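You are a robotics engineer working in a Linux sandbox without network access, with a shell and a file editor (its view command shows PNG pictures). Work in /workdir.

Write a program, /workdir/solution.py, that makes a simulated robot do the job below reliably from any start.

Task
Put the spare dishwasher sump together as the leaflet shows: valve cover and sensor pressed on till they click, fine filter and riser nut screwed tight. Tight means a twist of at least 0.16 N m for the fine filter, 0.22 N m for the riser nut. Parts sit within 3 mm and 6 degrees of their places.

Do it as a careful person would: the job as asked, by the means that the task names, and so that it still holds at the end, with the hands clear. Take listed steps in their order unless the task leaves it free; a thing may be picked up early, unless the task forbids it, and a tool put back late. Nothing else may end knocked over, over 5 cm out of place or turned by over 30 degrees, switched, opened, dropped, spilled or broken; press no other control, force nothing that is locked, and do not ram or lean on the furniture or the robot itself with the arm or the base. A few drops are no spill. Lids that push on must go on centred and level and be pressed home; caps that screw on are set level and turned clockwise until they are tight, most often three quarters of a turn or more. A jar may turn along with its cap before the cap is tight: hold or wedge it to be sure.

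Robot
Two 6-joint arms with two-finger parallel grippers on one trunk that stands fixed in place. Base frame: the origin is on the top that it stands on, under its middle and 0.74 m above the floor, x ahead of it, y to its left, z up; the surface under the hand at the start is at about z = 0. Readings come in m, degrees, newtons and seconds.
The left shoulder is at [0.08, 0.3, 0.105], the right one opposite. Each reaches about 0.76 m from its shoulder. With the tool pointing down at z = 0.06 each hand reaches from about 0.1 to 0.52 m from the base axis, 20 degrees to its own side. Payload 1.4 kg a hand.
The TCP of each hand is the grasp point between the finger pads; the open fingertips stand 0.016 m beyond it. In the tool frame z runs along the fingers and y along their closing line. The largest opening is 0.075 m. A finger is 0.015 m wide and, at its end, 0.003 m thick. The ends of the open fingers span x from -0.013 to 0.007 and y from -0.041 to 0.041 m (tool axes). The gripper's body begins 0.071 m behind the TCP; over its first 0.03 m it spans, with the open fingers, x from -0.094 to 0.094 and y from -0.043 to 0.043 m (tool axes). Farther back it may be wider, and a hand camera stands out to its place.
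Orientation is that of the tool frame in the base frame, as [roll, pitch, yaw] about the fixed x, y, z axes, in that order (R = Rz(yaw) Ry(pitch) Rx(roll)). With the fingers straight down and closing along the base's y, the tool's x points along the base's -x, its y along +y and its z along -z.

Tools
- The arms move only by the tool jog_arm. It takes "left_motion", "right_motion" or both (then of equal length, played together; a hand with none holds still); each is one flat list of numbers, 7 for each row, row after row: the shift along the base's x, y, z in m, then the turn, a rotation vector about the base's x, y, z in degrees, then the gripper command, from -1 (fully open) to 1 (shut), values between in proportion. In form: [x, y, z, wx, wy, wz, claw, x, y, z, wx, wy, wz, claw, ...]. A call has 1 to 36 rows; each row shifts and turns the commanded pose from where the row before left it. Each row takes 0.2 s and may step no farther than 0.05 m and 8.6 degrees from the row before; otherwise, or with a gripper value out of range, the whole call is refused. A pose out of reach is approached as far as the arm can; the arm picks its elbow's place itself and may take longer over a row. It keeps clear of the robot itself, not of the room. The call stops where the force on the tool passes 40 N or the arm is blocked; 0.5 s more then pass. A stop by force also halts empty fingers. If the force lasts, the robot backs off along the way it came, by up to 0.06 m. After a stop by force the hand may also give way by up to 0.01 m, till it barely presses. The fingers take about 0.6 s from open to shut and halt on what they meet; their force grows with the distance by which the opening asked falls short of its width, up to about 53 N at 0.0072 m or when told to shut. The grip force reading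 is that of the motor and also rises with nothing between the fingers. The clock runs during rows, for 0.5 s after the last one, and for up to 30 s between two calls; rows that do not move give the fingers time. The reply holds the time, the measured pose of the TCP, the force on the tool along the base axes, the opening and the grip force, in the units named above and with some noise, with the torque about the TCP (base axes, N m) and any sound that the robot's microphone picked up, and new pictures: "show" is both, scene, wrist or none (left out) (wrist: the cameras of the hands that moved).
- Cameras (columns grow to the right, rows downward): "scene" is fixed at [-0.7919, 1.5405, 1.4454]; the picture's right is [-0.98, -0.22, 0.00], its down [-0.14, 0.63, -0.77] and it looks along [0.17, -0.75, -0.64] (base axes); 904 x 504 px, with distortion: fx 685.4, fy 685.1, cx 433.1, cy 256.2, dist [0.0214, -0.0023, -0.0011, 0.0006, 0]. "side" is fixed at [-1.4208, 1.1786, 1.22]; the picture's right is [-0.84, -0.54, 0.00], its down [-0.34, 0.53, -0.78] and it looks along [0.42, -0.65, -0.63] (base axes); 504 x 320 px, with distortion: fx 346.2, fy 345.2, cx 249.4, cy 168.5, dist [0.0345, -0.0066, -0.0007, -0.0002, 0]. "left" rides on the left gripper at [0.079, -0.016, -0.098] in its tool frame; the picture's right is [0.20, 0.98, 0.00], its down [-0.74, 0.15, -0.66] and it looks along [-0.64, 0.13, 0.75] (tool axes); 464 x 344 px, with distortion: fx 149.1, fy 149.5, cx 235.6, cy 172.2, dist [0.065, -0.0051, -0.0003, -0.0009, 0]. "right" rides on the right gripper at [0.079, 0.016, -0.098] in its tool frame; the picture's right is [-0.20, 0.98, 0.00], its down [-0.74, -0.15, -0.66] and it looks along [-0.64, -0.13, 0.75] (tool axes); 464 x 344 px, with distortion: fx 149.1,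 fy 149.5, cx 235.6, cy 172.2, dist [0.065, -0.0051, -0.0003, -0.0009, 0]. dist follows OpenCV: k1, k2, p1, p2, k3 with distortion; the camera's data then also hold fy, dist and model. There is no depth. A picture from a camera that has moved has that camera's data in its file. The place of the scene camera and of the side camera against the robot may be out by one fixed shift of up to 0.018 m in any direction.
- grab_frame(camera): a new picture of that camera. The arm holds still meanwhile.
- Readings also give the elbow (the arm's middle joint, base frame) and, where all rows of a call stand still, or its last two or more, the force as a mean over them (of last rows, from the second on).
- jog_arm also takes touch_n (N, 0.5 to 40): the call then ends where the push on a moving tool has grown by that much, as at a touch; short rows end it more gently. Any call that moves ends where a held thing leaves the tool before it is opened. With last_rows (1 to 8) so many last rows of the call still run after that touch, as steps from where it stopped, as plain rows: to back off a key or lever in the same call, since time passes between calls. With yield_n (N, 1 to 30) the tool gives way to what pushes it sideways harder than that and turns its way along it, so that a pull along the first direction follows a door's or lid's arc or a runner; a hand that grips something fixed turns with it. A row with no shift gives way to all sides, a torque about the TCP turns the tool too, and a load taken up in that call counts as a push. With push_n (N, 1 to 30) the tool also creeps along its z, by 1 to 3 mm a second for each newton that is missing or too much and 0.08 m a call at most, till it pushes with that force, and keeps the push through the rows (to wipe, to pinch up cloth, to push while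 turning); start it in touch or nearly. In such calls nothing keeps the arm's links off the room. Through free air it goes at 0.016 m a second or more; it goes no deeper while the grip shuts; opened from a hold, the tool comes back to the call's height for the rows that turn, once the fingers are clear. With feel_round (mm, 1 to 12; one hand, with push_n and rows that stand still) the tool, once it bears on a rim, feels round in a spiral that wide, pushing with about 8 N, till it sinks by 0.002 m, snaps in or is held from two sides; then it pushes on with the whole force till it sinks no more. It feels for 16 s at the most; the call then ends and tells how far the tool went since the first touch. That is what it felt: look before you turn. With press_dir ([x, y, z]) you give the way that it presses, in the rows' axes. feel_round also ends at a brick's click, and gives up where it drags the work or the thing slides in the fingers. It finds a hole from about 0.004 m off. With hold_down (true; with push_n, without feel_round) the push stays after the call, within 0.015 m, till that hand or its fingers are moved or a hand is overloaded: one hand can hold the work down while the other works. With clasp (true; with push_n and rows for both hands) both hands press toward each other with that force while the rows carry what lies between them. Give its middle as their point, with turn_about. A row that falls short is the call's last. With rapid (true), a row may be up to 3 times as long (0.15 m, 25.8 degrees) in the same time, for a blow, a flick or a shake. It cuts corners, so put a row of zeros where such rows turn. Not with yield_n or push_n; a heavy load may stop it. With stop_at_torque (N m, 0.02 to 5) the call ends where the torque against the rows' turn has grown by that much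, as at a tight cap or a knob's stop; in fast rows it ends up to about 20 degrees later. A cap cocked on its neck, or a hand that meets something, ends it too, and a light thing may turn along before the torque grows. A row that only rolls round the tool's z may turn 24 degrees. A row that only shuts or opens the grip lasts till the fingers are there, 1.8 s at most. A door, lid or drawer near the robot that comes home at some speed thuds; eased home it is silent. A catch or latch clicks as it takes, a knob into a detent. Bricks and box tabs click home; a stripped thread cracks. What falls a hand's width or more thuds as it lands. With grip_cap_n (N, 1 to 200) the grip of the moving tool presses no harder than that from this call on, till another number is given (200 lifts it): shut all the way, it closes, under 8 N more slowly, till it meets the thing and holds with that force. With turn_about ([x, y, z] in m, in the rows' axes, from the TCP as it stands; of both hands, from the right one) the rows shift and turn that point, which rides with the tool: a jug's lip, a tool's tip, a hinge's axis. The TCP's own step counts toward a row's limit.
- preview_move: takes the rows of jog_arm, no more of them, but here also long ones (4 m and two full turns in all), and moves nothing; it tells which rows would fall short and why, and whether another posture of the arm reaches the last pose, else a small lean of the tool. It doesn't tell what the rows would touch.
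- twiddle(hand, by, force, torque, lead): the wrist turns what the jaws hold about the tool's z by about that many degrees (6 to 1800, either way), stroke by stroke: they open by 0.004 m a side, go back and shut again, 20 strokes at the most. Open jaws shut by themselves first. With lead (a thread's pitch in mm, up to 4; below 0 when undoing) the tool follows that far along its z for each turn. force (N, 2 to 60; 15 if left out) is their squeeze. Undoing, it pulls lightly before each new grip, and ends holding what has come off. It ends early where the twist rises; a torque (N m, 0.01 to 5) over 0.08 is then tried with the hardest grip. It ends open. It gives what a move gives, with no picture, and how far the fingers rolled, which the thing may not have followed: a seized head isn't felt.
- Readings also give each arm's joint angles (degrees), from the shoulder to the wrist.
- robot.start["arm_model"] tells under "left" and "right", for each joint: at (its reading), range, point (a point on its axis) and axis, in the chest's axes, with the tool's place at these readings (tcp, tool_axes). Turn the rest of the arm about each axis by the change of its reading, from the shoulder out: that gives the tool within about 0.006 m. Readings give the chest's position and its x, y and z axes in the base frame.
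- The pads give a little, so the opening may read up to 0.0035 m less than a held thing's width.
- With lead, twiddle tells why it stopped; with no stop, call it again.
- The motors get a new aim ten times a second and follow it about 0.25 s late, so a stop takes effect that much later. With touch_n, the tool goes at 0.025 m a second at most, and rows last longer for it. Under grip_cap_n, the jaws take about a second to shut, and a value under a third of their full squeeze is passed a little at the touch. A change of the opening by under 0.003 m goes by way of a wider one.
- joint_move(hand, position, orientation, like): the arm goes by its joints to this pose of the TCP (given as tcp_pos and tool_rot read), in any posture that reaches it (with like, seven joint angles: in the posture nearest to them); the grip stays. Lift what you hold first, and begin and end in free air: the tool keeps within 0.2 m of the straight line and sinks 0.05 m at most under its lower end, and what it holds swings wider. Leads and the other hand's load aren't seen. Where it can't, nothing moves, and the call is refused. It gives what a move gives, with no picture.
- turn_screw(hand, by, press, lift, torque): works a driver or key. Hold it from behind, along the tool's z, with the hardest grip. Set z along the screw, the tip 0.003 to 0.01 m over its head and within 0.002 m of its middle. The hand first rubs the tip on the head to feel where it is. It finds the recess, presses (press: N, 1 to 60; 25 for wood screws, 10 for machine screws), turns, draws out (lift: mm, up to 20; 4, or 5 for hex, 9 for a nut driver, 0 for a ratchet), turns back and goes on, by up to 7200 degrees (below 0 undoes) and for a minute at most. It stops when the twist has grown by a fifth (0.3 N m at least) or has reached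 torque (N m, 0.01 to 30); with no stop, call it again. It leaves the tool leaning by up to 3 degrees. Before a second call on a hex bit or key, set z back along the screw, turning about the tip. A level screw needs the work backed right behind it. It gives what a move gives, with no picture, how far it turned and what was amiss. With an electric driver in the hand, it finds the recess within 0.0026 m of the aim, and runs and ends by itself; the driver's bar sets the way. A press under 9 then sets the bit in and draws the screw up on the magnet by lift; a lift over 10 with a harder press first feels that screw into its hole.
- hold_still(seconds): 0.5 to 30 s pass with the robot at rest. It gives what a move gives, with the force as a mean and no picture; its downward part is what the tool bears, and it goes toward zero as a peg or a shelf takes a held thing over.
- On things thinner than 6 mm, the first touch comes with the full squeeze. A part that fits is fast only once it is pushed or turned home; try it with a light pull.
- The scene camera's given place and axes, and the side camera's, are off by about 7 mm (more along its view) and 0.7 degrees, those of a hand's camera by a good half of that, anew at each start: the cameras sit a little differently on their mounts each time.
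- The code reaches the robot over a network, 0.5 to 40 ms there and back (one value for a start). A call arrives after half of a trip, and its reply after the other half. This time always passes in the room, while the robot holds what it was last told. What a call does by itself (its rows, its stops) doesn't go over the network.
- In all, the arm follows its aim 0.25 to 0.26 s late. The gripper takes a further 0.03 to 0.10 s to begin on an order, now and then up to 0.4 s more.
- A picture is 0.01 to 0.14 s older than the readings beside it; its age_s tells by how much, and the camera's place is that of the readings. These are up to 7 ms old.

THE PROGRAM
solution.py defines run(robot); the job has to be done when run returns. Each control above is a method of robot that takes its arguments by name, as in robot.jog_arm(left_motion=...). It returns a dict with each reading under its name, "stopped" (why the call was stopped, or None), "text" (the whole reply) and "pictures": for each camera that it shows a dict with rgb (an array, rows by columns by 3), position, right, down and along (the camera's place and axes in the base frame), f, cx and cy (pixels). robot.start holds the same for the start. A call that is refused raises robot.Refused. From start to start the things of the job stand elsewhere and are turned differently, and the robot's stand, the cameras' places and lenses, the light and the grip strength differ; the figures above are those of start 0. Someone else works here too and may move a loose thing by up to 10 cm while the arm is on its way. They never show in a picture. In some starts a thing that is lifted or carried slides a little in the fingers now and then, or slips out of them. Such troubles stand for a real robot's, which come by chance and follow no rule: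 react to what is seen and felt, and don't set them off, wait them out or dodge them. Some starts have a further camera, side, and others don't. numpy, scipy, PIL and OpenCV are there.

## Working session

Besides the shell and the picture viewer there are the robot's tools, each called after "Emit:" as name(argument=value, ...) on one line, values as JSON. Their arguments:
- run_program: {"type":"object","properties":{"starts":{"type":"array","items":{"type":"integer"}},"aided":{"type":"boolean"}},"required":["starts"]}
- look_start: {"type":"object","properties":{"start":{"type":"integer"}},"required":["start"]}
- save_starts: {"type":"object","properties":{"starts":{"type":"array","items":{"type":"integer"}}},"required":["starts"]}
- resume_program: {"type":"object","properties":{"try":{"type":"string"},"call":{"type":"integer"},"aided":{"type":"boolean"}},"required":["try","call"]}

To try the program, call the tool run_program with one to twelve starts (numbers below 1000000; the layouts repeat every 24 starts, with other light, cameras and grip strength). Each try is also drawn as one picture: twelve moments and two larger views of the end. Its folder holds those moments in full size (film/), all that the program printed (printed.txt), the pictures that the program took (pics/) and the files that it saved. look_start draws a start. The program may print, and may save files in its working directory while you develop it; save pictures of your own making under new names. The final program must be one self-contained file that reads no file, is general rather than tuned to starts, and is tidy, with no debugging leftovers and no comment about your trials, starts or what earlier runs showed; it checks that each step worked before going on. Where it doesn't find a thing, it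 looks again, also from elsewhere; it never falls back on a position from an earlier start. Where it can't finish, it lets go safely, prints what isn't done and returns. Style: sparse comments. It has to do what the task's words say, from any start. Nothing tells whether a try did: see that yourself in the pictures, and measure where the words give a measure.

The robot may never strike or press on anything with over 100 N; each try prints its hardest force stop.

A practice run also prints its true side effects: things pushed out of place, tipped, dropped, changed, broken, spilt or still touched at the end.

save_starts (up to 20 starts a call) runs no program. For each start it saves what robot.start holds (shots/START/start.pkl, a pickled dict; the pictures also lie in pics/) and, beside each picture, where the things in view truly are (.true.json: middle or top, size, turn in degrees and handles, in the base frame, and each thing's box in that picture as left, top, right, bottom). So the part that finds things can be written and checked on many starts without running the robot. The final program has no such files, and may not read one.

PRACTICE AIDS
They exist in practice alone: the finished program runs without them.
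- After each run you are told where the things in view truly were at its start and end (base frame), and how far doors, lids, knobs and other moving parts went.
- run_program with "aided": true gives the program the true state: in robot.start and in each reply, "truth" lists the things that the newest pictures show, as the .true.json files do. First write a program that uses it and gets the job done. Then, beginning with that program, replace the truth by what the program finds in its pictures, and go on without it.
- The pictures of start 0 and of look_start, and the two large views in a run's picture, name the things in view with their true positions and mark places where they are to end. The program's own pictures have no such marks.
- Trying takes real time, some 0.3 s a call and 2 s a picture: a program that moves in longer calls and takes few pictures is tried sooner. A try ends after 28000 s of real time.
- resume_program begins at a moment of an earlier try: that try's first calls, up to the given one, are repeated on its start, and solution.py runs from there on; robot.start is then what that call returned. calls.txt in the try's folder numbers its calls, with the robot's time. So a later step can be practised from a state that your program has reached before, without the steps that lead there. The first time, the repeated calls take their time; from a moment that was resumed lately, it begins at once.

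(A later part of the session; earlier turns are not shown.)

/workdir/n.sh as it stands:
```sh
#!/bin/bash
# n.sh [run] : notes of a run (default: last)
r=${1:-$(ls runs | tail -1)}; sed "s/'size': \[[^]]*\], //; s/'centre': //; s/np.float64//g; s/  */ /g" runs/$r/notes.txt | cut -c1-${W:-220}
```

```bash
cd /workdir && cat src/00_base.py src/17_parts.py src/60_handling.py
```

```text
"""Assembles the spare dishwasher sump with two arms and their hand cameras."""
from collections import namedtuple
from contextlib import suppress
from copy import copy
from functools import cached_property, reduce
from itertools import product

import cv2
import numpy as np
from numpy.linalg import inv, norm
from scipy.sparse import csr_matrix
from scipy.spatial.transform import Rotation

UP = np.array([0.0, 0.0, 1.0])
DOWN = np.diag([-1.0, 1.0, -1.0])
BENCH = (-0.04, -0.72), (0.58, 0.72)
SPHERE = np.array([p / norm(p) for p in product((-1, 0, 1), repeat=3) if any(p)])
rad, deg = np.radians, np.degrees


class Trouble(Exception):
    pass


class NoWay(Trouble):
    pass


def rot(v):
    return cv2.Rodrigues(np.array(v, float))[0]


def rotvec(R):
    return Rotation.from_matrix(R.reshape(-1, 3, 3)).as_rotvec().reshape(R.shape[:-1])


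def mended(R):
    return Rotation.from_matrix(R).as_matrix()


def frame(p=(0, 0, 0), R=None):
    T = np.eye(4)
    T[:3, 3] = p
    if R is not None:
        T[:3, :3] = R
    return T


def twist(x):
    return frame(x[:3], rot(x[3:]))


def tipped(degrees):
    return rot([0, rad(degrees), 0])


def flat(p, yaw=0.0):
    return frame(p, rot(UP * yaw))


def nudged(T, x):
    """T shifted by x[:3] and turned about its own origin by x[3:], both in the outer axes."""
    return frame(T[:3, 3] + x[:3], rot(x[3:]) @ T[:3, :3])


def offset(A, B):
    turn = rotvec(B[..., :3, :3] @ A[..., :3, :3].swapaxes(-1, -2))
    return np.concatenate([B[..., :3, 3] - A[..., :3, 3], turn], -1)


def carry(T, P):
    P = np.asarray(P)
    return P @ T[..., :3, :3].swapaxes(-1, -2) + (T[..., None, :3, 3] if P.ndim > 1 else T[..., :3, 3])


def hand_pose(p, yaw=0.0, pitch=0.0, roll=0.0):
    """Fingers down, the camera looking along yaw; pitch swings the fingers the way it looks."""
    return frame(p, rot(UP * yaw) @ rot([0, -pitch, 0]) @ rot([roll, 0, 0]) @ DOWN)


def backed(hand, distance):
    """The hand's pose moved upward, within the plane of its fingers."""
    across = hand[:3, 1]
    return frame(distance * unit(UP - across[2] * across)) @ hand


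def heading(T):
    return np.arctan2(T[1, 0], T[0, 0])


def hand_yaw(T):
    return np.arctan2(-T[..., 0, 1], T[..., 1, 1])


def wrap(a, period=2 * np.pi):
    return (a + period / 2) % period - period / 2


def unit(v):
    return v / np.maximum(norm(v, axis=-1, keepdims=True), 1e-12)


def cross(a, b):
    return a[..., [1, 2, 0]] * b[..., [2, 0, 1]] - a[..., [2, 0, 1]] * b[..., [1, 2, 0]]


def skew(v):
    return cross(np.eye(3), v[..., None, :])


def blur(image, sigma):
    return cv2.GaussianBlur(image, (0, 0), sigma)


def sample(image, uv, how=cv2.INTER_LINEAR, border=cv2.BORDER_REPLICATE):
    uv = np.asarray(uv, np.float32)
    out = cv2.remap(image, uv.reshape(-1, uv.shape[-2], 2), None, how, borderMode=border)
    return out.reshape(uv.shape[:-1] + image.shape[2:])
# A paint is a range of hues (degrees), a range of colour depths and, if given, the most light.
PLAIN, BLACK = ((0, 360), (0, 0.19)), ((0, 360), (0, 0.25), 4.6)
RED, ORANGE, YELLOW = ((-25, 15), (0.7, 9)), ((43, 72), (0.8, 9)), ((76, 100), (0.6, 9))
GREEN, BLUE = ((115, 170), (0.45, 9)), ((-150, -110), (0.5, 9))
CLOTHS = {RED: ((-25, 24), (0.17, 9)), GREEN: ((115, 170), (0.17, 9))}
TRAY_FLOOR = Solid((-110, 110), (-100, 100), (0, 4))
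BEIGE_TRAY = Shape([TRAY_FLOOR, *fence((110, 100), (106, 96), (0, 14)),
                    drum(9.5, (0, 12), -70, -63), drum(8, (0, 7), -70, 61)])
BLUE_TRAY = Shape([TRAY_FLOOR, *fence((110, 100), (106, 96), (0, 16)), drum(15, (0, 12), -75, 0),
                   Solid((72, 78), (-75, 75), (0, 12)), Solid((-16, -10), (-75, 75), (0, 12))])
TRAYS = [(((58, 105), (0.13, 0.6)), BEIGE_TRAY), (((-150, -105), (0.2, 0.9)), BLUE_TRAY)]
TOPPLED = 40


class Part:
    """A loose part: its looks, its place in the sump's frame, and how it is held and put in (mm, N, N m, turns).

    It clears the sump at the height entry, goes past each of the rims, and is let go drop above its place,
    leaning by lean and drawn aside by draw. It has folds like sides, and can lie tilted by any of the rests.
    """

    def __init__(self, name, shape, paint, home, grip, depth, width, entry, rims=(), squeeze=60, rests=(0,),
                 folds=24, drop=0, lean=(0, 0), draw=(0, 0), clicks=False, torque=0, thread=0, leeway=2.8):
        self.name, self.shape, self.paint, self.rests, self.folds = name, shape, paint, rests, folds
        self.home, self.grip = frame(np.array(home) / 1000), frame(np.array(grip) / 1000)
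        self.depth, self.width, self.entry, self.leeway = np.array([depth, width, entry, leeway]) / 1000
        self.rims, self.draw = np.array(rims) / 1000, np.r_[draw, 0] / 1000
        self.drop = frame(UP * drop / 1000, rot(rad([*lean, 0])))
        self.squeeze, self.clicks, self.torque, self.thread = squeeze, clicks, torque, thread
        self.pose, self.glimpse, self.unseen_at, self.done = None, None, np.zeros(3), False

    @property
    def middle(self):
        return carry(self.pose, UP * self.shape.height / 2)

    @property
    def tilt(self):
        return deg(np.arccos(np.clip(self.pose[2, 2], -1, 1)))

    def laid(self, spot, yaw, stance):
        """The pose in which the part, in this stance and then turned, rests on this spot."""
        pose = frame(spot, rot(UP * yaw) @ stance) @ frame(-UP * self.shape.height / 2)
        return frame(UP * (spot[2] - carry(pose, self.shape.skin)[:, 2].min())) @ pose

    def holds(self, tilts):
        """Poses of the gripping hand in the part's frame, tilted from its axis; steep ones span its widest step."""
        holds, steep = [], max(tilts) > TOPPLED
        grip = frame(UP * np.mean(max(self.shape.steps.tolist())[1:]) / 1000) if steep else self.grip
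        for tilt, yaw in product(tilts, [0] if steep or self.folds > 2 else [90, -90]):
            depth = np.interp(abs(tilt), [0, 35, 60, 90, 130], [self.depth, self.depth - 0.003, 0.003, 0.005, 0.0008])
            depth = max(depth, steep * (self.shape.radius - 0.018))
            holds.append(grip @ hand_pose((0, 0, 0), *rad([yaw, tilt])) @ frame(UP * (depth - TIP)))
        return np.array(holds)

    def spins(self, pose):
        """The poses in which the part is the same to a gripping hand."""
        folds = self.folds if pose[2, 2] > np.cos(rad(TOPPLED)) else 24
        if folds > 2:
            pose = pose @ flat((0, 0, 0), np.arctan2(pose[2, 1], pose[2, 0] + 1e-6))
        return pose @ np.array([flat((0, 0, 0), 2 * np.pi * k / folds) for k in range(folds)])


def parts():
    """The parts in the leaflet's order."""
    red, orange, yellow = 0.7 * np.array([(1, -1, 0), (1, 0, -1), (0.3, 0.7, -1)])
    green, blue = 0.7 * np.array([(-1, 1, 0), (-1, 0, 1)])
    seal = Turned([(15.5, 0, 1.4), (16.8, 1.4, 6.3), (15.5, 6.3, 7.7)], red, [circle(11.7, 7, -red)])
    ball = Ball([(7.8, 0, 15.6)], orange)
    sensor = Turned([(4.6, 0, 7), (8, 7, 17.6), (6.6, 17.6, 19)], green, [circle(3.9, 19, -green)])
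    cover = Turned([(14.9, 0, 15), (14, 15, 16)], yellow, [circle(11.5, 0, BRIGHT)])
    plate = Shape([Solid((-57, 57), (-87, 87), (0, 1.9)), Solid((-37.6, -29.8), (-29, 3.4), (0, 19.5))],
                  [oblong(57, 87, 2, BRIGHT, spacing=8),
                   circle(24.5, 2, -BRIGHT, *WELL), circle(12, 2, -BRIGHT, *RISER),
                   *(oblong(a, 16.2, z, -BRIGHT, -33.7, -12.8, 5) for a, z in ((3.9, 2), (3.4, 19.8)))])
    nut = Turned([(17.6, 0, 1), (18.6, 1, 17), (17.6, 17, 18)], ANY,
                 [circle(11.5, 0, BRIGHT), circle(11.5, 18, -BRIGHT)])
    mesh = Turned([(24, 0, 50), (29.6, 50, 52.5), (26.7, 52.5, 67.5)], ANY, [circle(20.4, 67.5, -BRIGHT)])
    strainer = Turned([(17, 0, 2.5), (19, 2.5, 31), (25.2, 31, 33.5)], blue,
                      [oblong(3.5, 16, z, ANY, spacing=3) for z in (33.6, 50)],
                      [Solid((-3.5, 3.5), (-16, 16), (33.5, 49.9))])
    return [Part("riser seal", seal, RED, home=(*RISER, 52.7), grip=(0, 14, 3.8), depth=3, width=6, entry=87,
                 squeeze=12, drop=27.3, lean=(20, 0), draw=(0, 3), leeway=8),
            Part("valve ball", ball, ORANGE, home=(*SEAT, 40.2), grip=(0, 0, 7.8), depth=6, width=16, entry=50,
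                 squeeze=30, drop=8.5, leeway=4),
            Part("water sensor", sensor, GREEN, home=(*SOCKET, 41.3), grip=(0, 0, 13), depth=5, width=16, entry=47.5,
                 rims=[47.5], squeeze=40, rests=(0, 90, 180), clicks=True),
            Part("valve cover", cover, YELLOW, home=(*SEAT, 42.8), grip=(0, 0, 9), depth=6, width=30, entry=57,
                 rims=[50.2], squeeze=40, rests=(0, 90, 180), clicks=True),
            Part("sieve plate", plate, PLAIN, home=(0, 0, 61.6), grip=(-33.7, -12.8, 12), depth=8, width=9, entry=83,
                 rims=[82.2], folds=1, drop=6.3, lean=(2.5, -2.5), draw=(-2.5, -2.5), leeway=1.5),
            Part("riser nut", nut, BLACK, home=(*RISER, 63.6), grip=(0, 0, 10), depth=7, width=37.4, entry=81,
                 rims=[81], rests=(0, 90), drop=10, torque=0.22, thread=2.97),
            Part("fine filter", mesh, PLAIN, home=(*WELL, 14.3), grip=(0, 0, 61), depth=7, width=53.4, entry=63.6,
                 rims=[63.6, 39.7], rests=(0, 84, 180), drop=3, torque=0.16, thread=0.45),
            Part("coarse strainer", strainer, BLUE, home=(*WELL, 51.3), grip=(0, 0, 43), depth=8, width=7, entry=82,
                 rims=[82], squeeze=40, rests=(0, 79, 143, 180), folds=2)]
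Way = namedtuple("Way", "cost arm hold hand q opening")
HOVER, PLAY = 0.032, 0.012
SHALLOW, RIGHTING = np.r_[-35:36:7], np.r_[-57:-44:3, 45:58:3]
STEEP = np.r_[-147:-134:3, -126:-53:12, 54:127:12, 135:148:3]


class Handler(Scene):
    """Plans grasps and moves parts about."""

    def ways(self, part, poses, holds, lift=HOVER, extra=0.0, opening=None):
        """For each arm and hold, the easiest way to have the part in one of these poses."""
        hands = poses[:, None] @ holds
        solids = nearby([s for s in self.obstacles(part) if s not in self.cloths], poses[0, :3, 3], 0.3)
        width = part.width if holds[0, 2, 2] < -np.cos(rad(TOPPLED)) else 2 * part.shape.radius
        ways, opening = [], min(OPEN, opening or width + PLAY)
        for arm in self.arms:
            q, found = arm.solve(hands)
            play = arm.play(q).min(-1)
            found &= play > rad(3)
            cost = np.full(found.shape, np.inf)
            if found.any():
                above, reached = arm.reach(frame(UP * lift) @ hands[found], q[found])
                gaps = self.gaps(arm, np.array([q[found], above]), solids, opening).min(0)
                soft = self.gaps(arm, q[found], self.cloths, opening)
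                lean = norm(offset(arm.true(above), hands[found])[:, 3:], axis=1)
                strain = np.exp(-play[found] / 0.1) + 8 * lean + 2 * (1 + hands[found][:, 2, 2])
                crowding = 0.05 * (np.exp(-gaps / 0.005) + np.exp(-np.maximum(soft, -0.012) / 0.008)).sum(1)
                for failed in (pose for owner, pose in self.setbacks if owner is arm):
                    apart = offset(failed, arm.true(above))
                    strain += (norm(apart[:, :3], axis=1) < 0.02) * (0.3 + (norm(apart[:, 3:], axis=1) < 0.4))
                cost[found] = np.where(reached & (gaps.min(1) > 0.0003) & (lean < 0.25), strain + crowding, np.inf)
            cost += np.reshape(extra, (-1, 1))
            ways += [Way(cost[i, j], arm, holds[j], hands[i, j], q[i, j], opening)
                     for j, i in enumerate(cost.argmin(0))]
        return ways

    def homeward(self, part):
        """The holds with which the part can be put in its place, and the ways to do so."""
        holds = part.holds(SHALLOW if isinstance(part.shape, Ball) else [0])
        homes = part.spins(self.sump @ part.home) @ part.drop
        ways = self.ways(part, homes, holds, part.entry + 0.008 - homes[0, 2, 3])
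        # the wrist needs play to straighten what it holds
        return holds, [way if way.arm.play(way.q)[3] > rad(7.5) else way._replace(cost=np.inf) for way in ways]

    def clearings(self, part, near):
        """Level spots with room for the part and a hand, the handiest for both arms first."""
        if part is self.plate:
            return [pose[:3, 3] + UP * 0.014 for pose in self.trays.values() if pose is not None][::-1]
        points = lattice((0.12, -0.5), (0.42, 0.5), 0.02, 0.007).reshape(-1, 3)
        standing = [solid for solid in self.obstacles(part) if isinstance(solid, Heap) or solid.top > 0.005]
        room = gap(standing, points) - part.shape.radius
        reach = np.max([norm(points - arm.foot, axis=1) for arm in self.arms], 0)
        merit = np.minimum(room, 0.04) - 0.5 * np.maximum(reach - 0.37, 0) - 0.02 * norm(points - near, axis=1)
        spots = []
        for i in np.argsort(-merit):
            if room[i] > 0.015 and len(spots) < 8 and all(norm(points[i] - spot) > 0.04 for spot in spots):
                spots.append(np.r_[points[i, :2], self.floor(points[i])])
        return spots

    def stopover(self, part, rest, tilts, onward):
        """Ways to pick the part and to set it down, resting thus, where the onward step is easy."""
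        holds, options = part.holds(tilts), []
        picks = self.ways(part, part.spins(part.pose), holds)
        leans = range(-18, 19, 3) if abs(part.tilt - rest) > TOPPLED else [0]
        for spot in self.clearings(part, part.middle) if min(pick.cost for pick in picks) < np.inf else []:
            poses, extra = [], []
            for yaw, tilt in product(rad(range(0, 360, 15)), {rest, -rest}):
                if yaw == 0 or part.folds <= 2 or rest:
                    cost = onward(part.laid(spot, yaw, tipped(tilt)))
                poses += [part.laid(spot, yaw, tipped(tilt + lean)) for lean in leans]
                extra += [cost + 0.3 * abs(lean) for lean in leans]
            pair = cheapest(picks, self.ways(part, np.array(poses), holds, extra=extra))
            if price(pair) < np.inf:
                options.append([way._replace(hold=inv(part.pose) @ pair[0].hand) for way in pair])
            if len(options) > 2:
                break
        return min(options, key=price, default=None)

    def plan(self, part):
        """Ways to pick the part and to put it down, and whether that is at its place or a stopover."""
        holds, homes = self.homeward(part)

        def direct(pose):
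            return cheapest(self.ways(part, part.spins(pose), holds), homes)

        def fitting(pose):
            return price(direct(pose))

        def righting(pose):
            return min(way.cost for way in self.ways(part, part.spins(pose), part.holds(RIGHTING)))

        pair = None
        if part.tilt < TOPPLED:
            if fitting(part.pose) < np.inf:
                return *direct(part.pose), True
            pair = self.stopover(part, 0, SHALLOW, fitting)
        elif len(part.rests) > 1:
            pair = self.stopover(part, 0, RIGHTING, fitting) or self.stopover(part, part.rests[1], STEEP, righting)
        return pair and (*pair, False)

    def pick(self, part, way, slide=np.zeros(3)):
        """Takes the part this way, coming in and going out by the slide; tells whether it was still there."""
        arm, part.pose = way.arm, way.hand @ inv(way.hold)
        arm.opening = way.opening
        self.approach(arm, frame(slide + UP * HOVER) @ way.hand, way.q)
        seen = fit(part.shape, part.pose, self.snap(arm), [0.004, 0.004, 0.0003, 0.002, 0.002, 0.03],
                   (6, 3, 1.5), self.screens(part.middle, part))
        note('hover', part.name, round(seen.share, 2), 1000 * offset(part.pose, seen.pose))
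        if seen.share > 0.35:
            part.pose = seen.pose
        elif norm(part.middle - part.unseen_at) > 0.005:
            part.unseen_at = part.middle
            self.find(part, part.middle)
            return False
        hand = part.pose @ way.hold
        self.glide(arm, frame(slide) @ backed(hand, 0.014))
        self.settle(arm, frame(slide) @ backed(hand, 0.014))
        self.lower(arm, frame(slide) @ hand)
        note('down', 1000 * offset(arm.pose, hand))
        if offset(hand, arm.pose)[2] < 0.007 and slide.any():
            self.glide(arm, hand, 0.025)
        self.settle(arm, hand)
        if offset(hand, arm.pose)[2] > 0.005:
            raise Trouble("the fingers came down on something")
        height = arm.pose[2, 3]
        self.grasp(arm, part.squeeze)
        note('grip', arm.width, self.reply[arm.side + '_grip_force'], 1000 * offset(arm.pose, hand))
        if norm(offset(hand, arm.pose)[:2]) > 0.007:
            raise Trouble("the fingers caught something else")
        # a hand that rises as it shuts may or may not take the part along
        held = inv(arm.pose) @ frame(UP * max(0, arm.pose[2, 3] - height) / 2) @ part.pose
        held[1, 3] -= (held @ way.hold)[1, 3]
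        arm.stance, wedged = part.pose[:3, :3], self.wedged(part)
        self.take(arm, part, held)
        if wedged and not slide.any():
            note('wedged')
            self.wiggle(arm, [(0, 0, 0.0006 * k, 0, 0, 0.18 * np.sin(k * np.pi / 4)) for k in range(1, 21)])
        if slide.any() and self.glide(arm, frame(slide + UP * 0.003) @ hand, 0.03) or self.rise(arm, HOVER):
            raise Trouble("it did not come along")
        return True

    def wedged(self, part):
        """Whether the part stands against something that might come up with it unless it is twisted out."""
        flank = carry(part.pose, part.shape.skin) + 0.003 * UP
        return part.tilt < 20 and part not in (self.seal, self.plate) and gap(self.things(part), flank).min() < 0.001

    def grasp(self, arm, force):
        opening = arm.opening
        self.squeeze(arm, force)
        if not max(0.003, opening - PLAY - 0.0045) < arm.width < opening - 0.002:
            raise Trouble("the fingers missed it")

    def take(self, arm, part, held):
        part.pose, arm.held = None, held
        arm.load = np.c_[carry(held, part.shape.skin), 0 * part.shape.skin[:, 0]]

    def inspect(self, arm, part):
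        """Notes how the part sits in the fingers, in which it may have slid; returns the view if it shows there."""
        views = self.snap(arm)
        if arm.width < min(0.4 * part.width, 0.004):
            raise Trouble("it has slipped out of the fingers")
        spread, pinch = [0.0015, 0.001, 0.001, 0.04, 0.06, 0.03], arm.pose @ frame(UP * (TIP - part.depth))
        fits = [fit(part.shape, frame(-UP * slide) @ arm.pose @ arm.held, views, spread, (4, 2, 1.5), about=pinch)
                for slide in (0, -0.003, 0.003, 0.006, 0.009)]
        seen = max(fits, key=lambda seen: seen.odds + 7 * (seen is fits[0]))
        note('inhand', round(seen.share, 2), 1000 * offset(arm.held, inv(arm.pose) @ seen.pose), arm.width, slid(self, arm, part, seen.pose))
        if seen.share > 0.3:
            self.take(arm, part, inv(arm.pose) @ seen.pose)
            return views

    def release(self, arm, part):
        part.pose, arm.held, arm.load = arm.pose @ arm.held, None, None
        self.spread(arm, arm.width + 0.009)

    def set_down(self, part, way):
        arm, pose = way.arm, way.hand @ inv(way.hold)
        self.approach(arm, frame(UP * HOVER) @ way.hand, way.q)
        self.inspect(arm, part)
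        hand = pose @ inv(arm.held)
        if self.gaps(arm, arm.solve(hand, way.q)[0], [TABLE]).min() < 0:
            hand = frame((pose - way.hand @ arm.held)[:3, 3]) @ way.hand
        self.glide(arm, frame(UP * 0.012) @ hand)
        early = self.lower(arm, frame(-UP * 0.0015) @ hand) > 0.004
        note('setdown', 1000 * offset(hand, arm.pose), part.name, tru(self, part.name))
        self.release(arm, part)
        self.rise(arm, HOVER)
        if part.tilt < 3 and arm.stance[2, 2] > 0.99 and not early:
            part.pose = self.rested(part, part.pose)
        else:
            self.find(part, part.middle)

    def lay_aside(self, arm, part):
        """Sets the held part down as it lay before, wherever there is room for it."""
        for spot in self.clearings(part, arm.pose[:3, 3]):
            yaws, lifts = np.transpose(list(product(rad(range(0, 360, 15)), (0, 0.003, 0.008))))
            poses = np.array([part.laid(spot + UP * lift, yaw, arm.stance) for yaw, lift in zip(yaws, lifts)])
            ways = self.ways(part, poses, inv(arm.held)[None], HOVER, 2000 * lifts, arm.width + PLAY)
            way = ways[self.arms.index(arm)]
            if way.cost < np.inf:
                return self.set_down(part, way)
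        raise Trouble(f"there is no room to set the {part.name} down")

    def covered(self, part):
        """Whether a cloth may hang over the part."""
        rim = carry(part.pose, part.shape.skin) * [1, 1, 0] + UP * ((part.pose @ part.grip)[2, 3] + 0.01)
        return part is not self.plate and gap(self.cloths, rim).min() < 0.003

    def extract(self, part):
        """Takes the part out of a tight spot by any grip that fits, and lays it aside."""
        skin, covered, options = carry(part.pose, part.shape.skin), self.covered(part), []
        levels = [max(skin[:, 2].min() + 0.0025, part.middle[2] - 0.004)]
        if part.tilt < 20 and part.shape.height > 0.03 or part.tilt > 25 and part is self.seal:
            levels.append(skin[:, 2].max() - 0.009)
        for yaw, play, level in product(heading(part.pose) + rad(range(0, 360, 15)), (0.005, 0.011), levels):
            (ahead, side, _), gripped = rot(UP * yaw).T, skin[skin[:, 2] > level]
            width, before, after = (np.ptp(gripped @ rot(UP * (yaw + turn))[:, 1]) for turn in (0, -0.1, 0.1))
            if width + play > OPEN:
                continue
            tip = (gripped @ ahead).mean() * ahead + ((gripped @ side).max() - width / 2) * side + UP * (level + 0.004)
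            tips = np.array([hand_pose(tip, yaw, pitch) for pitch in rad([0, -20, 20])])
            holds = inv(part.pose) @ tips @ frame(UP * (0.004 - TIP))
            extra = 0.003 / play + max(0, 4 * (abs(after - before) + 2 * width - before - after) / width)
            ends = self.ways(part, part.pose[None], holds, extra=extra, opening=width + play)
            if not covered:
                options += [(way.cost, way, np.zeros(3)) for way in ends]
            for slide in np.outer([-0.03, -0.018, 0.018, 0.03] * bool(covered), ahead):
                gain = (gap(self.cloths, skin + slide) - gap(self.cloths, skin)).mean() / norm(slide)
                if gain > 0.3 and gap(self.things(part), skin + slide + UP * 0.002).min() > 0.001:
                    starts = self.ways(part, (frame(slide) @ part.pose)[None], holds, opening=width + play)
                    options += [(end.cost + 2 * start.cost - 4 * gain, end, slide) for start, end in zip(starts, ends)]
        cost, way, slide = min(options, key=lambda option: option[0], default=(np.inf, None, None))
        if cost == np.inf:
            raise Trouble("no hand can take it from where it lies")
        note('extract', cost, way.opening, deg(hand_yaw(way.hand)), slide * 1000)
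        if self.pick(part, way, slide):
            self.lay_aside(way.arm, part)


def price(pair):
    return pair[0].cost + pair[1].cost


def cheapest(picks, puts):
    return min(zip(picks, puts), key=price)
```

```bash
cd /workdir && cat src/70_job.py; W=170 ./n.sh 040_start202 | sed -n 120,175p
```

```text
PITCH = 0.003
RAISED = np.eye(6)[2]


class Job(Handler):
    """Puts the parts in their places and makes them fast."""

    def peck(self, arm, rim):
        """Dips the held part at this pose on a rim, and round it, till it goes in."""
        hand = rim @ inv(arm.held)
        self.glide(arm, frame(UP * 0.004) @ hand)
        self.settle(arm, frame(UP * 0.004) @ hand)
        depth = offset(arm.pose, hand)[2] - 0.005
        moves = np.outer([0.4 * depth, 0.75 * depth, depth], RAISED)
        spiral = [0.0003 * np.sqrt(k) * np.array([np.cos(2.4 * k), np.sin(2.4 * k), 0, 0, 0, 0]) for k in range(45)]
        for here, there in zip(spiral, spiral[1:]):
            self.wiggle(arm, moves)
            miss = offset(arm.pose @ arm.held, rim)
            note('peck', 1000 * miss, arm.force)
            deeper = 0.003 * (0.0008 < miss[2] < 0.0028)
            if deeper:
                self.wiggle(arm, [-deeper * RAISED])
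                note('more', 1000 * offset(arm.pose @ arm.held, rim), arm.force)
            if offset(arm.pose @ arm.held, rim)[2] > 0.0028:
                return
            aside = 0.7 * (miss + here) * (1 - RAISED) + there - here
            moves = aside + np.outer(deeper + np.array([0.006, 0.01, 0.01, 0.006, 0.003, 0]), RAISED)
        raise Trouble("it does not go in")

    def put_in(self, part, way):
        arm, goal = way.arm, inv(self.sump) @ way.hand @ inv(way.hold)

        def at(height, sump):
            return sump @ frame(UP * (height - goal[2, 3])) @ goal

        lookout = at(part.entry + 0.008, self.sump) @ inv(arm.held)
        if part is self.plate:
            # the plate would hide the sump from right over it
            aside = arm.reach(frame(-0.07 * self.sump[:3, 0]) @ lookout, way.q)[0]
            lookout = arm.true(np.clip(aside, *(arm.limits + rad([3, -3])).T))
        self.approach(arm, lookout, way.q)
        views = self.inspect(arm, part)
        if not views:
            raise Trouble("it has shifted in the fingers")
        sump = self.sump_in(views, part.shape.at(arm.pose @ arm.held))
        if part is self.plate:
            self.glide(arm, at(part.entry + 0.008, sump) @ inv(arm.held))
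        for rim in part.rims:
            self.peck(arm, at(rim, sump))
        hand = sump @ goal @ inv(arm.held)
        draw = (sump @ goal)[:3, :3] @ part.draw * [1, 1, 0]
        if not part.clicks:
            self.settle(arm, frame(UP * 0.007 - 0.4 * draw) @ hand)
            self.lower(arm, frame(-UP * 0.001 - 0.4 * draw) @ hand)
            note('in', 1000 * offset(hand, arm.pose), arm.force)
        if draw.any():
            drawn = frame(-UP * 0.0005 + draw) @ hand
            self.glide(arm, drawn)
            note('draw', 1000 * offset(hand, arm.pose), arm.force)
            self.wiggle(arm, [offset(drawn, arm.pose) * [0.7, 0.7, 0, 0, 0, 0]])
        self.release(arm, part)
        self.rise(arm, 0.03)
        self.perch(part, self.snap(arm))

    def press(self, part, force):
        """Presses the part with the fingertips, and tells whether they got down to where its top belongs."""
        ring = part is self.seal
        homes, width = part.spins(self.sump @ part.home), 0.024 if ring else part.width / 3
        tips, rise = hand_pose(UP * (part.shape.height + TIP)), part.pose[2, 3] - homes[0, 2, 3] + 0.008 + 0.005 * ring
        askew = 20 * ring * np.abs(homes[:, :3, 0] @ part.pose[:3, 2])
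        way = min(self.ways(part, homes, tips[None], rise, askew, width), key=lambda way: way.cost)
        arm, above = way.arm, frame(UP * rise) @ way.hand
        if way.cost == np.inf:
            raise Trouble(f"no hand can press the {part.name}")
        arm.opening = width
        self.approach(arm, above, way.q)
        self.settle(arm, above)
        home = self.lower(arm, frame(-UP * 0.002 * ring) @ way.hand) < 0.0052
        if force:
            self.jog({arm: arm.still(5)}, push_n=force)
        note('press', 1000 * offset(way.hand, arm.pose), arm.force, self.heard)
        self.glide(arm, frame(UP * 0.025) @ above)
        self.perch(part, self.snap(arm))
        return home

    def arc(self, part):
        """The arm, and the longest clockwise row of postures, that can turn the part in its place."""
        holds = np.array([flat((0, 0, 0), -yaw) for yaw in rad(np.arange(0, 360, 10))]) @ part.holds([0])[0]
        ways, runs = self.ways(part, (self.sump @ part.home)[None], holds), []
        for ring in (ways[:len(holds)], ways[len(holds):]):
            for first in range(len(ring)):
                run = []
                for way in (ring + ring)[first:first + 13]:
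                    if way.cost > 3 or run and np.abs(way.q - run[-1].q).max() > 0.6:
                        break
                    run.append(way)
                runs.append(run)
        return max(runs, key=lambda run: len(run) - sum(way.cost for way in run) / 4)

    def screw(self, part):
        """Turns the part clockwise, stroke by stroke, till fresh grips meet the torque at once."""
        arc = self.arc(part)
        if len(arc) < 4:
            raise Trouble(f"no hand can turn the {part.name}")
        arm, hands, path = arc[0].arm, np.array([way.hand for way in arc]), np.array([way.q for way in arc])
        level, total, stalls = self.lack(part)[2], 0.0, 0
        arm.opening = part.width + PLAY
        self.approach(arm, frame(UP * (level + 0.022)) @ hands[0], path[0])
        for stroke in range(int(16 + 36 * (part.thread + 1) / (len(arc) - 1))):
            start = frame(UP * (max(level - PITCH * total - 0.002, 0) + 0.002)) @ hands
            path = arm.solve(start, path)[0]
            if stroke == 0 and self.lower(arm, start[0]) > 0.005:
                raise Trouble("the fingers do not get round it")
            self.settle(arm, start[0])
            self.grasp(arm, 60)
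            rows = arm.rows(path, 0.2, int(2.5 * len(path)) - 2)
            rows[:, 2] -= 0.002 / len(rows)
            w = arm.width
            stop = self.jog({arm: rows}, stop_at_torque=part.torque + 0.08) or ""
            turned = wrap(hand_yaw(hands[0]) - hand_yaw(arm.pose)) / (2 * np.pi)
            note('stroke', w, round(360 * turned), 1000 * offset(start[0], arm.pose)[:3], arm.force, stop[:40], self.heard)
            self.spread(arm, part.width + PLAY)
            total, stalls = total + turned, (stalls + 1) * ("torque" in stop and turned < 0.025)
            # the arm's own friction can end a stroke too, so a stall short of the thread's end counts for less
            tight = stalls >= (2 if total > part.thread else 5)
            if tight:
                break
            self.follow(arm, path[int(np.argmin(np.abs(path - arm.q).max(1)))::-1])
        self.rise(arm, 0.03)
        self.perch(part, self.snap(arm))
        return tight

    def lack(self, part):
        """How far the part is shifted, raised and tilted from its place."""
        place = inv(self.sump @ part.home) @ part.pose
        return np.r_[place[:3, 3], np.arccos(np.clip(place[2, 2], -1, 1))]

    def seated(self, part):
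        x, y, rise, tilt = self.lack(part)
        level = tilt < 33 * part.leeway or isinstance(part.shape, Ball)
        return np.hypot(x, y) < 0.0028 and -0.006 < rise < part.leeway and level

    def engaged(self, part):
        x, y, rise, tilt = self.lack(part)
        highest = part.entry - part.home[2, 3] - 0.002
        return np.hypot(x, y) < 0.008 and -0.006 < rise < highest and tilt < (0.13 if part.torque else 0.6)

    def fasten(self, part):
        """Makes the part fast in its place, and tells whether it now sits as it should."""
        if part.torque:
            return self.screw(part) and self.seated(part)
        if part.clicks:
            for force in (12, 17, 24):
                self.press(part, force)
                if "snap" in self.heard or not self.engaged(part):
                    break
        elif part is self.seal:
            return any(self.engaged(part) and self.press(part, 0) and self.seated(part) for _ in range(4))
        return self.seated(part)

    def advance(self, part):
        """Takes the next step with the part, and tells whether it is fitted."""
        if self.seated(part) or self.engaged(part):
            if self.fasten(part):
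                return True
            if part.torque:
                raise Trouble("it does not screw home")
        plan, self.heard = None if self.covered(part) else self.plan(part), ""
        if plan is None:
            self.extract(part)
        elif self.pick(part, plan[0]):
            _, put, final = plan
            self.inspect(put.arm, part)
            (self.put_in if final else self.set_down)(part, put)
        return False

    def let_go(self, part):
        """Empties both hands and lifts them; tells where the part was last."""
        point = self.sump[:3, 3] if part.pose is None else part.middle
        for arm in self.arms:
            if arm.held is not None:
                self.jog({arm: arm.still(4)})
                point = arm.pose[:3, 3]
                if arm.width > 0.002:
                    self.lay_aside(arm, part)
                    return None
                arm.held = arm.load = None
            if arm.opening == 0:
                self.spread(arm, arm.width + 0.009)
        return point

    def recover(self, part):
        point = self.let_go(part)
        self.find_sump()
        if point is not None:
            self.find(part, point)

    def install(self, part):
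        troubles, astray = 0, part.pose is None
        for _ in range(20):
            try:
                if astray:
                    self.recover(part)
                astray, part.done = False, self.advance(part)
            except Trouble as trouble:
                print(f"{part.name}: {trouble}")
                note('TROUBLE', part.name, trouble)
                troubles, astray = troubles + 1, True
                self.setbacks.append(self.aim)
            if part.done:
                part.pose = self.sump @ part.home
                return
            if troubles > 5:
                break
        self.give_up(part)
        raise Trouble(f"the {part.name} could not be fitted")

    def give_up(self, part):
        """Lays the part aside, or failing that lowers it onto whatever is below."""
        with suppress(Trouble):
            self.let_go(part)
        for arm in self.arms:
            if arm.held is not None:
                self.glide(arm, frame(-UP * arm.pose[2, 3]) @ arm.pose, touch_n=7)
                self.release(arm, part)
                self.rise(arm, HOVER)


def run(robot):
    job = Job(robot)
    try:
        job.survey()
        for part in job.parts:
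            job.install(part)
    except Trouble as trouble:
        print(f"Stopped: {trouble}")
    for arm in job.arms:
        try:
            job.park(arm)
        except Trouble as trouble:
            print(f"The {arm.side} arm is not parked: {trouble}")
    left = [part.name for part in job.parts if not part.done]
    print("Not done: " + ", ".join(left) if left else "The sump is assembled.")
438 extract 35.81 0.0408 90 [ 0. 30. 0.]
441 hover valve cover 0 [0. 0. 0. 0. 0. 0.]
447 spot valve cover 0 [ 278. -438. 0.] 0 0 1
447 spot valve cover 0.01 [ 278. -438. 10.] 0 0 1
447 spot valve cover 0.006 [ 278. -438. 6.] 0 0 0.9063
447 spot valve cover 0.025 [ 278. -441. 25.] 0.18 0.21 0.9998
476 spot valve cover 0 [ 278. -441. 0.] 0.91 0.84 0.9989
476 find valve cover (array([ 283.9, -445.8, 8. ]), (0.0010037865812666993))
476 KEEP
476 extract 35.86 0.0408 90 [ 0. 30. 0.]
479 hover valve cover 0 [0. 0. 0. 0. 0. 0.]
482 down [ -0.2 -30. -0.7 5.4 -3.3 -2.2]
486 grip 0.0285 36.8 [-0.8 -0.1 0.2 -0.5 1.7 -0.5]
490 inhand 0.78 [ -1.1 0.3 -0.4 -2.8 -21.7 0. ] 0.0285 (array([ 4.4, -1.6, -0. ]), 0)
493 setdown [ 0.5 0.6 0.4 0.7 -3.2 1. ] valve cover {[0.145, -0.06, 0.009], 'tilt': 1}
495 KEEP
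497 hover valve cover 0.95 [ 0.3 1.2 0.2 0. -0. -0. ]
503 down [-0.3 -0.7 -3.5 -5.6 0.1 -0.9]
508 grip 0.0285 33.3 [-0.2 -0.6 -0.1 -2. 0.2 0.9]
510 inhand 0.84 [ 1.2 0.5 -0.5 -3.7 -13.3 0.3] 0.0285 (array([ 4.6, -1.2, -0.3]), 0)
512 inhand 0.86 [ 0.1 0.5 -0.8 4. -25.1 1.3] 0.0285 (array([ 4.4, -2.1, -1.2]), 0)
512 sump 0.92 [-0.1 -0.5 -0.1 0.6 0.9 -0.8]
515 peck [ 0. -0.1 -0.4 -5.2 6.7 -0.2] [1.6 0.6 3.5]
516 peck [ 0.2 -0.5 -0.3 -3.4 2.1 1.7] [1.7 0.7 2.9]
517 peck [ 0.6 1. -0.6 0.5 -1.5 1.9] [1.1 0.4 3.5]
518 peck [-0.1 -0. -0.4 -1.2 -0.8 -3.4] [1.4 1.4 3.6]
519 peck [ 0.9 0.2 -0.9 -1.2 -0.7 -5.1] [0.7 1.3 2.1]
520 peck [-1.1 -0.3 -0.3 -1.7 -2.5 5.4] [1.1 1. 2.3]
521 peck [-0.7 -0.5 -0.3 1.2 0. 0.1] [2. 0.4 3.3]
522 peck [ 1.2 0.7 -0.4 1.2 0.1 -1.6] [0.7 1.2 4. ]
523 peck [-0.4 -0.1 -0.3 -2. 1.5 -1.7] [1.5 1. 3.7]
524 peck [ 0.9 -0.3 -0.6 1.2 0.1 -3.4] [0.5 0.6 3.9]
525 peck [ 0. 0.6 -0.7 -0.1 -3.2 5.4] [1.1 1.1 3.8]
526 peck [-0.6 0. -0.2 1.4 -0. 5.3] [ 0. -0.6 1.4]
527 peck [ 0.3 -0.5 -0.4 1.3 -0. 0.1] [1.1 0.7 2.5]
528 peck [-0.4 1.4 -0.7 2.8 -4.4 2. ] [2.2 1.2 4.2]
529 peck [ 0.3 -0.3 -0.4 -2.8 3.7 -1.8] [2. 0.6 3.6]
530 peck [ 0.3 0.1 -0.7 -3.5 2.1 -0. ] [0.7 0.1 3.8]
531 peck [-1.4 -0.4 -0.4 -4.4 0.6 0. ] [1.3 1.3 3.3]
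532 peck [ 2. 1.2 -0.8 8.5 -5. -1.4] [0.6 0.3 4.8]
533 peck [-0.8 -0.1 -0.2 -0.4 0.8 0.1] [1.3 1.2 1.1]
534 peck [-0. -0.9 -0.2 -0.2 0.7 0.1] [1.2 0.7 3. ]
535 peck [ 0.9 0.5 -0.7 2.1 -2.2 0.2] [2.5 1.3 4.4]
536 peck [-0.3 0.2 -0.2 -1.9 1.4 1.8] [1.4 0.2 2.9]
537 peck [ 0.1 -0.2 -0.1 -0.3 0.7 0.1] [-0.9 -0.8 1.7]
538 peck [ 0.2 0.6 -0.8 0.5 -1.5 1.9] [1.1 1.4 4.3]
539 peck [-0.9 -1.6 -0.6 -2. 1.5 -3.5] [0.4 0.1 2.8]
540 peck [ 1.4 2.3 -0.9 4.3 -5.1 -1.5] [1.7 1.8 5.6]
541 peck [-1.3 0.2 -0.5 -2.8 -0.1 0.1] [-1.7 -0.5 2.7]
542 peck [ 0.1 -0.6 -0.3 -2.7 -0.1 -1.7] [1.8 0.4 1.7]
543 peck [ 0.6 0.4 -0.7 -2.7 -0.1 0.1] [1.5 1.9 4.4]
544 peck [-0.8 -0.5 -0.6 -4.3 0.6 0. ] [0.9 2.1 3.8]
545 peck [ 0.8 0.6 -0.8 8.4 2.6 1.9] [1.1 0.9 3.9]
546 peck [-0.8 1.5 -0.7 2.6 3.3 1.8] [ 0.9 -0.1 3.2]
547 peck [-0.7 -0.3 -0.5 0.2 6.2 -1.8] [1.2 1. 3.6]
548 peck [ 1.1 0.6 -0.6 2.8 -0.6 -1.6] [1.6 1.3 6.3]
```

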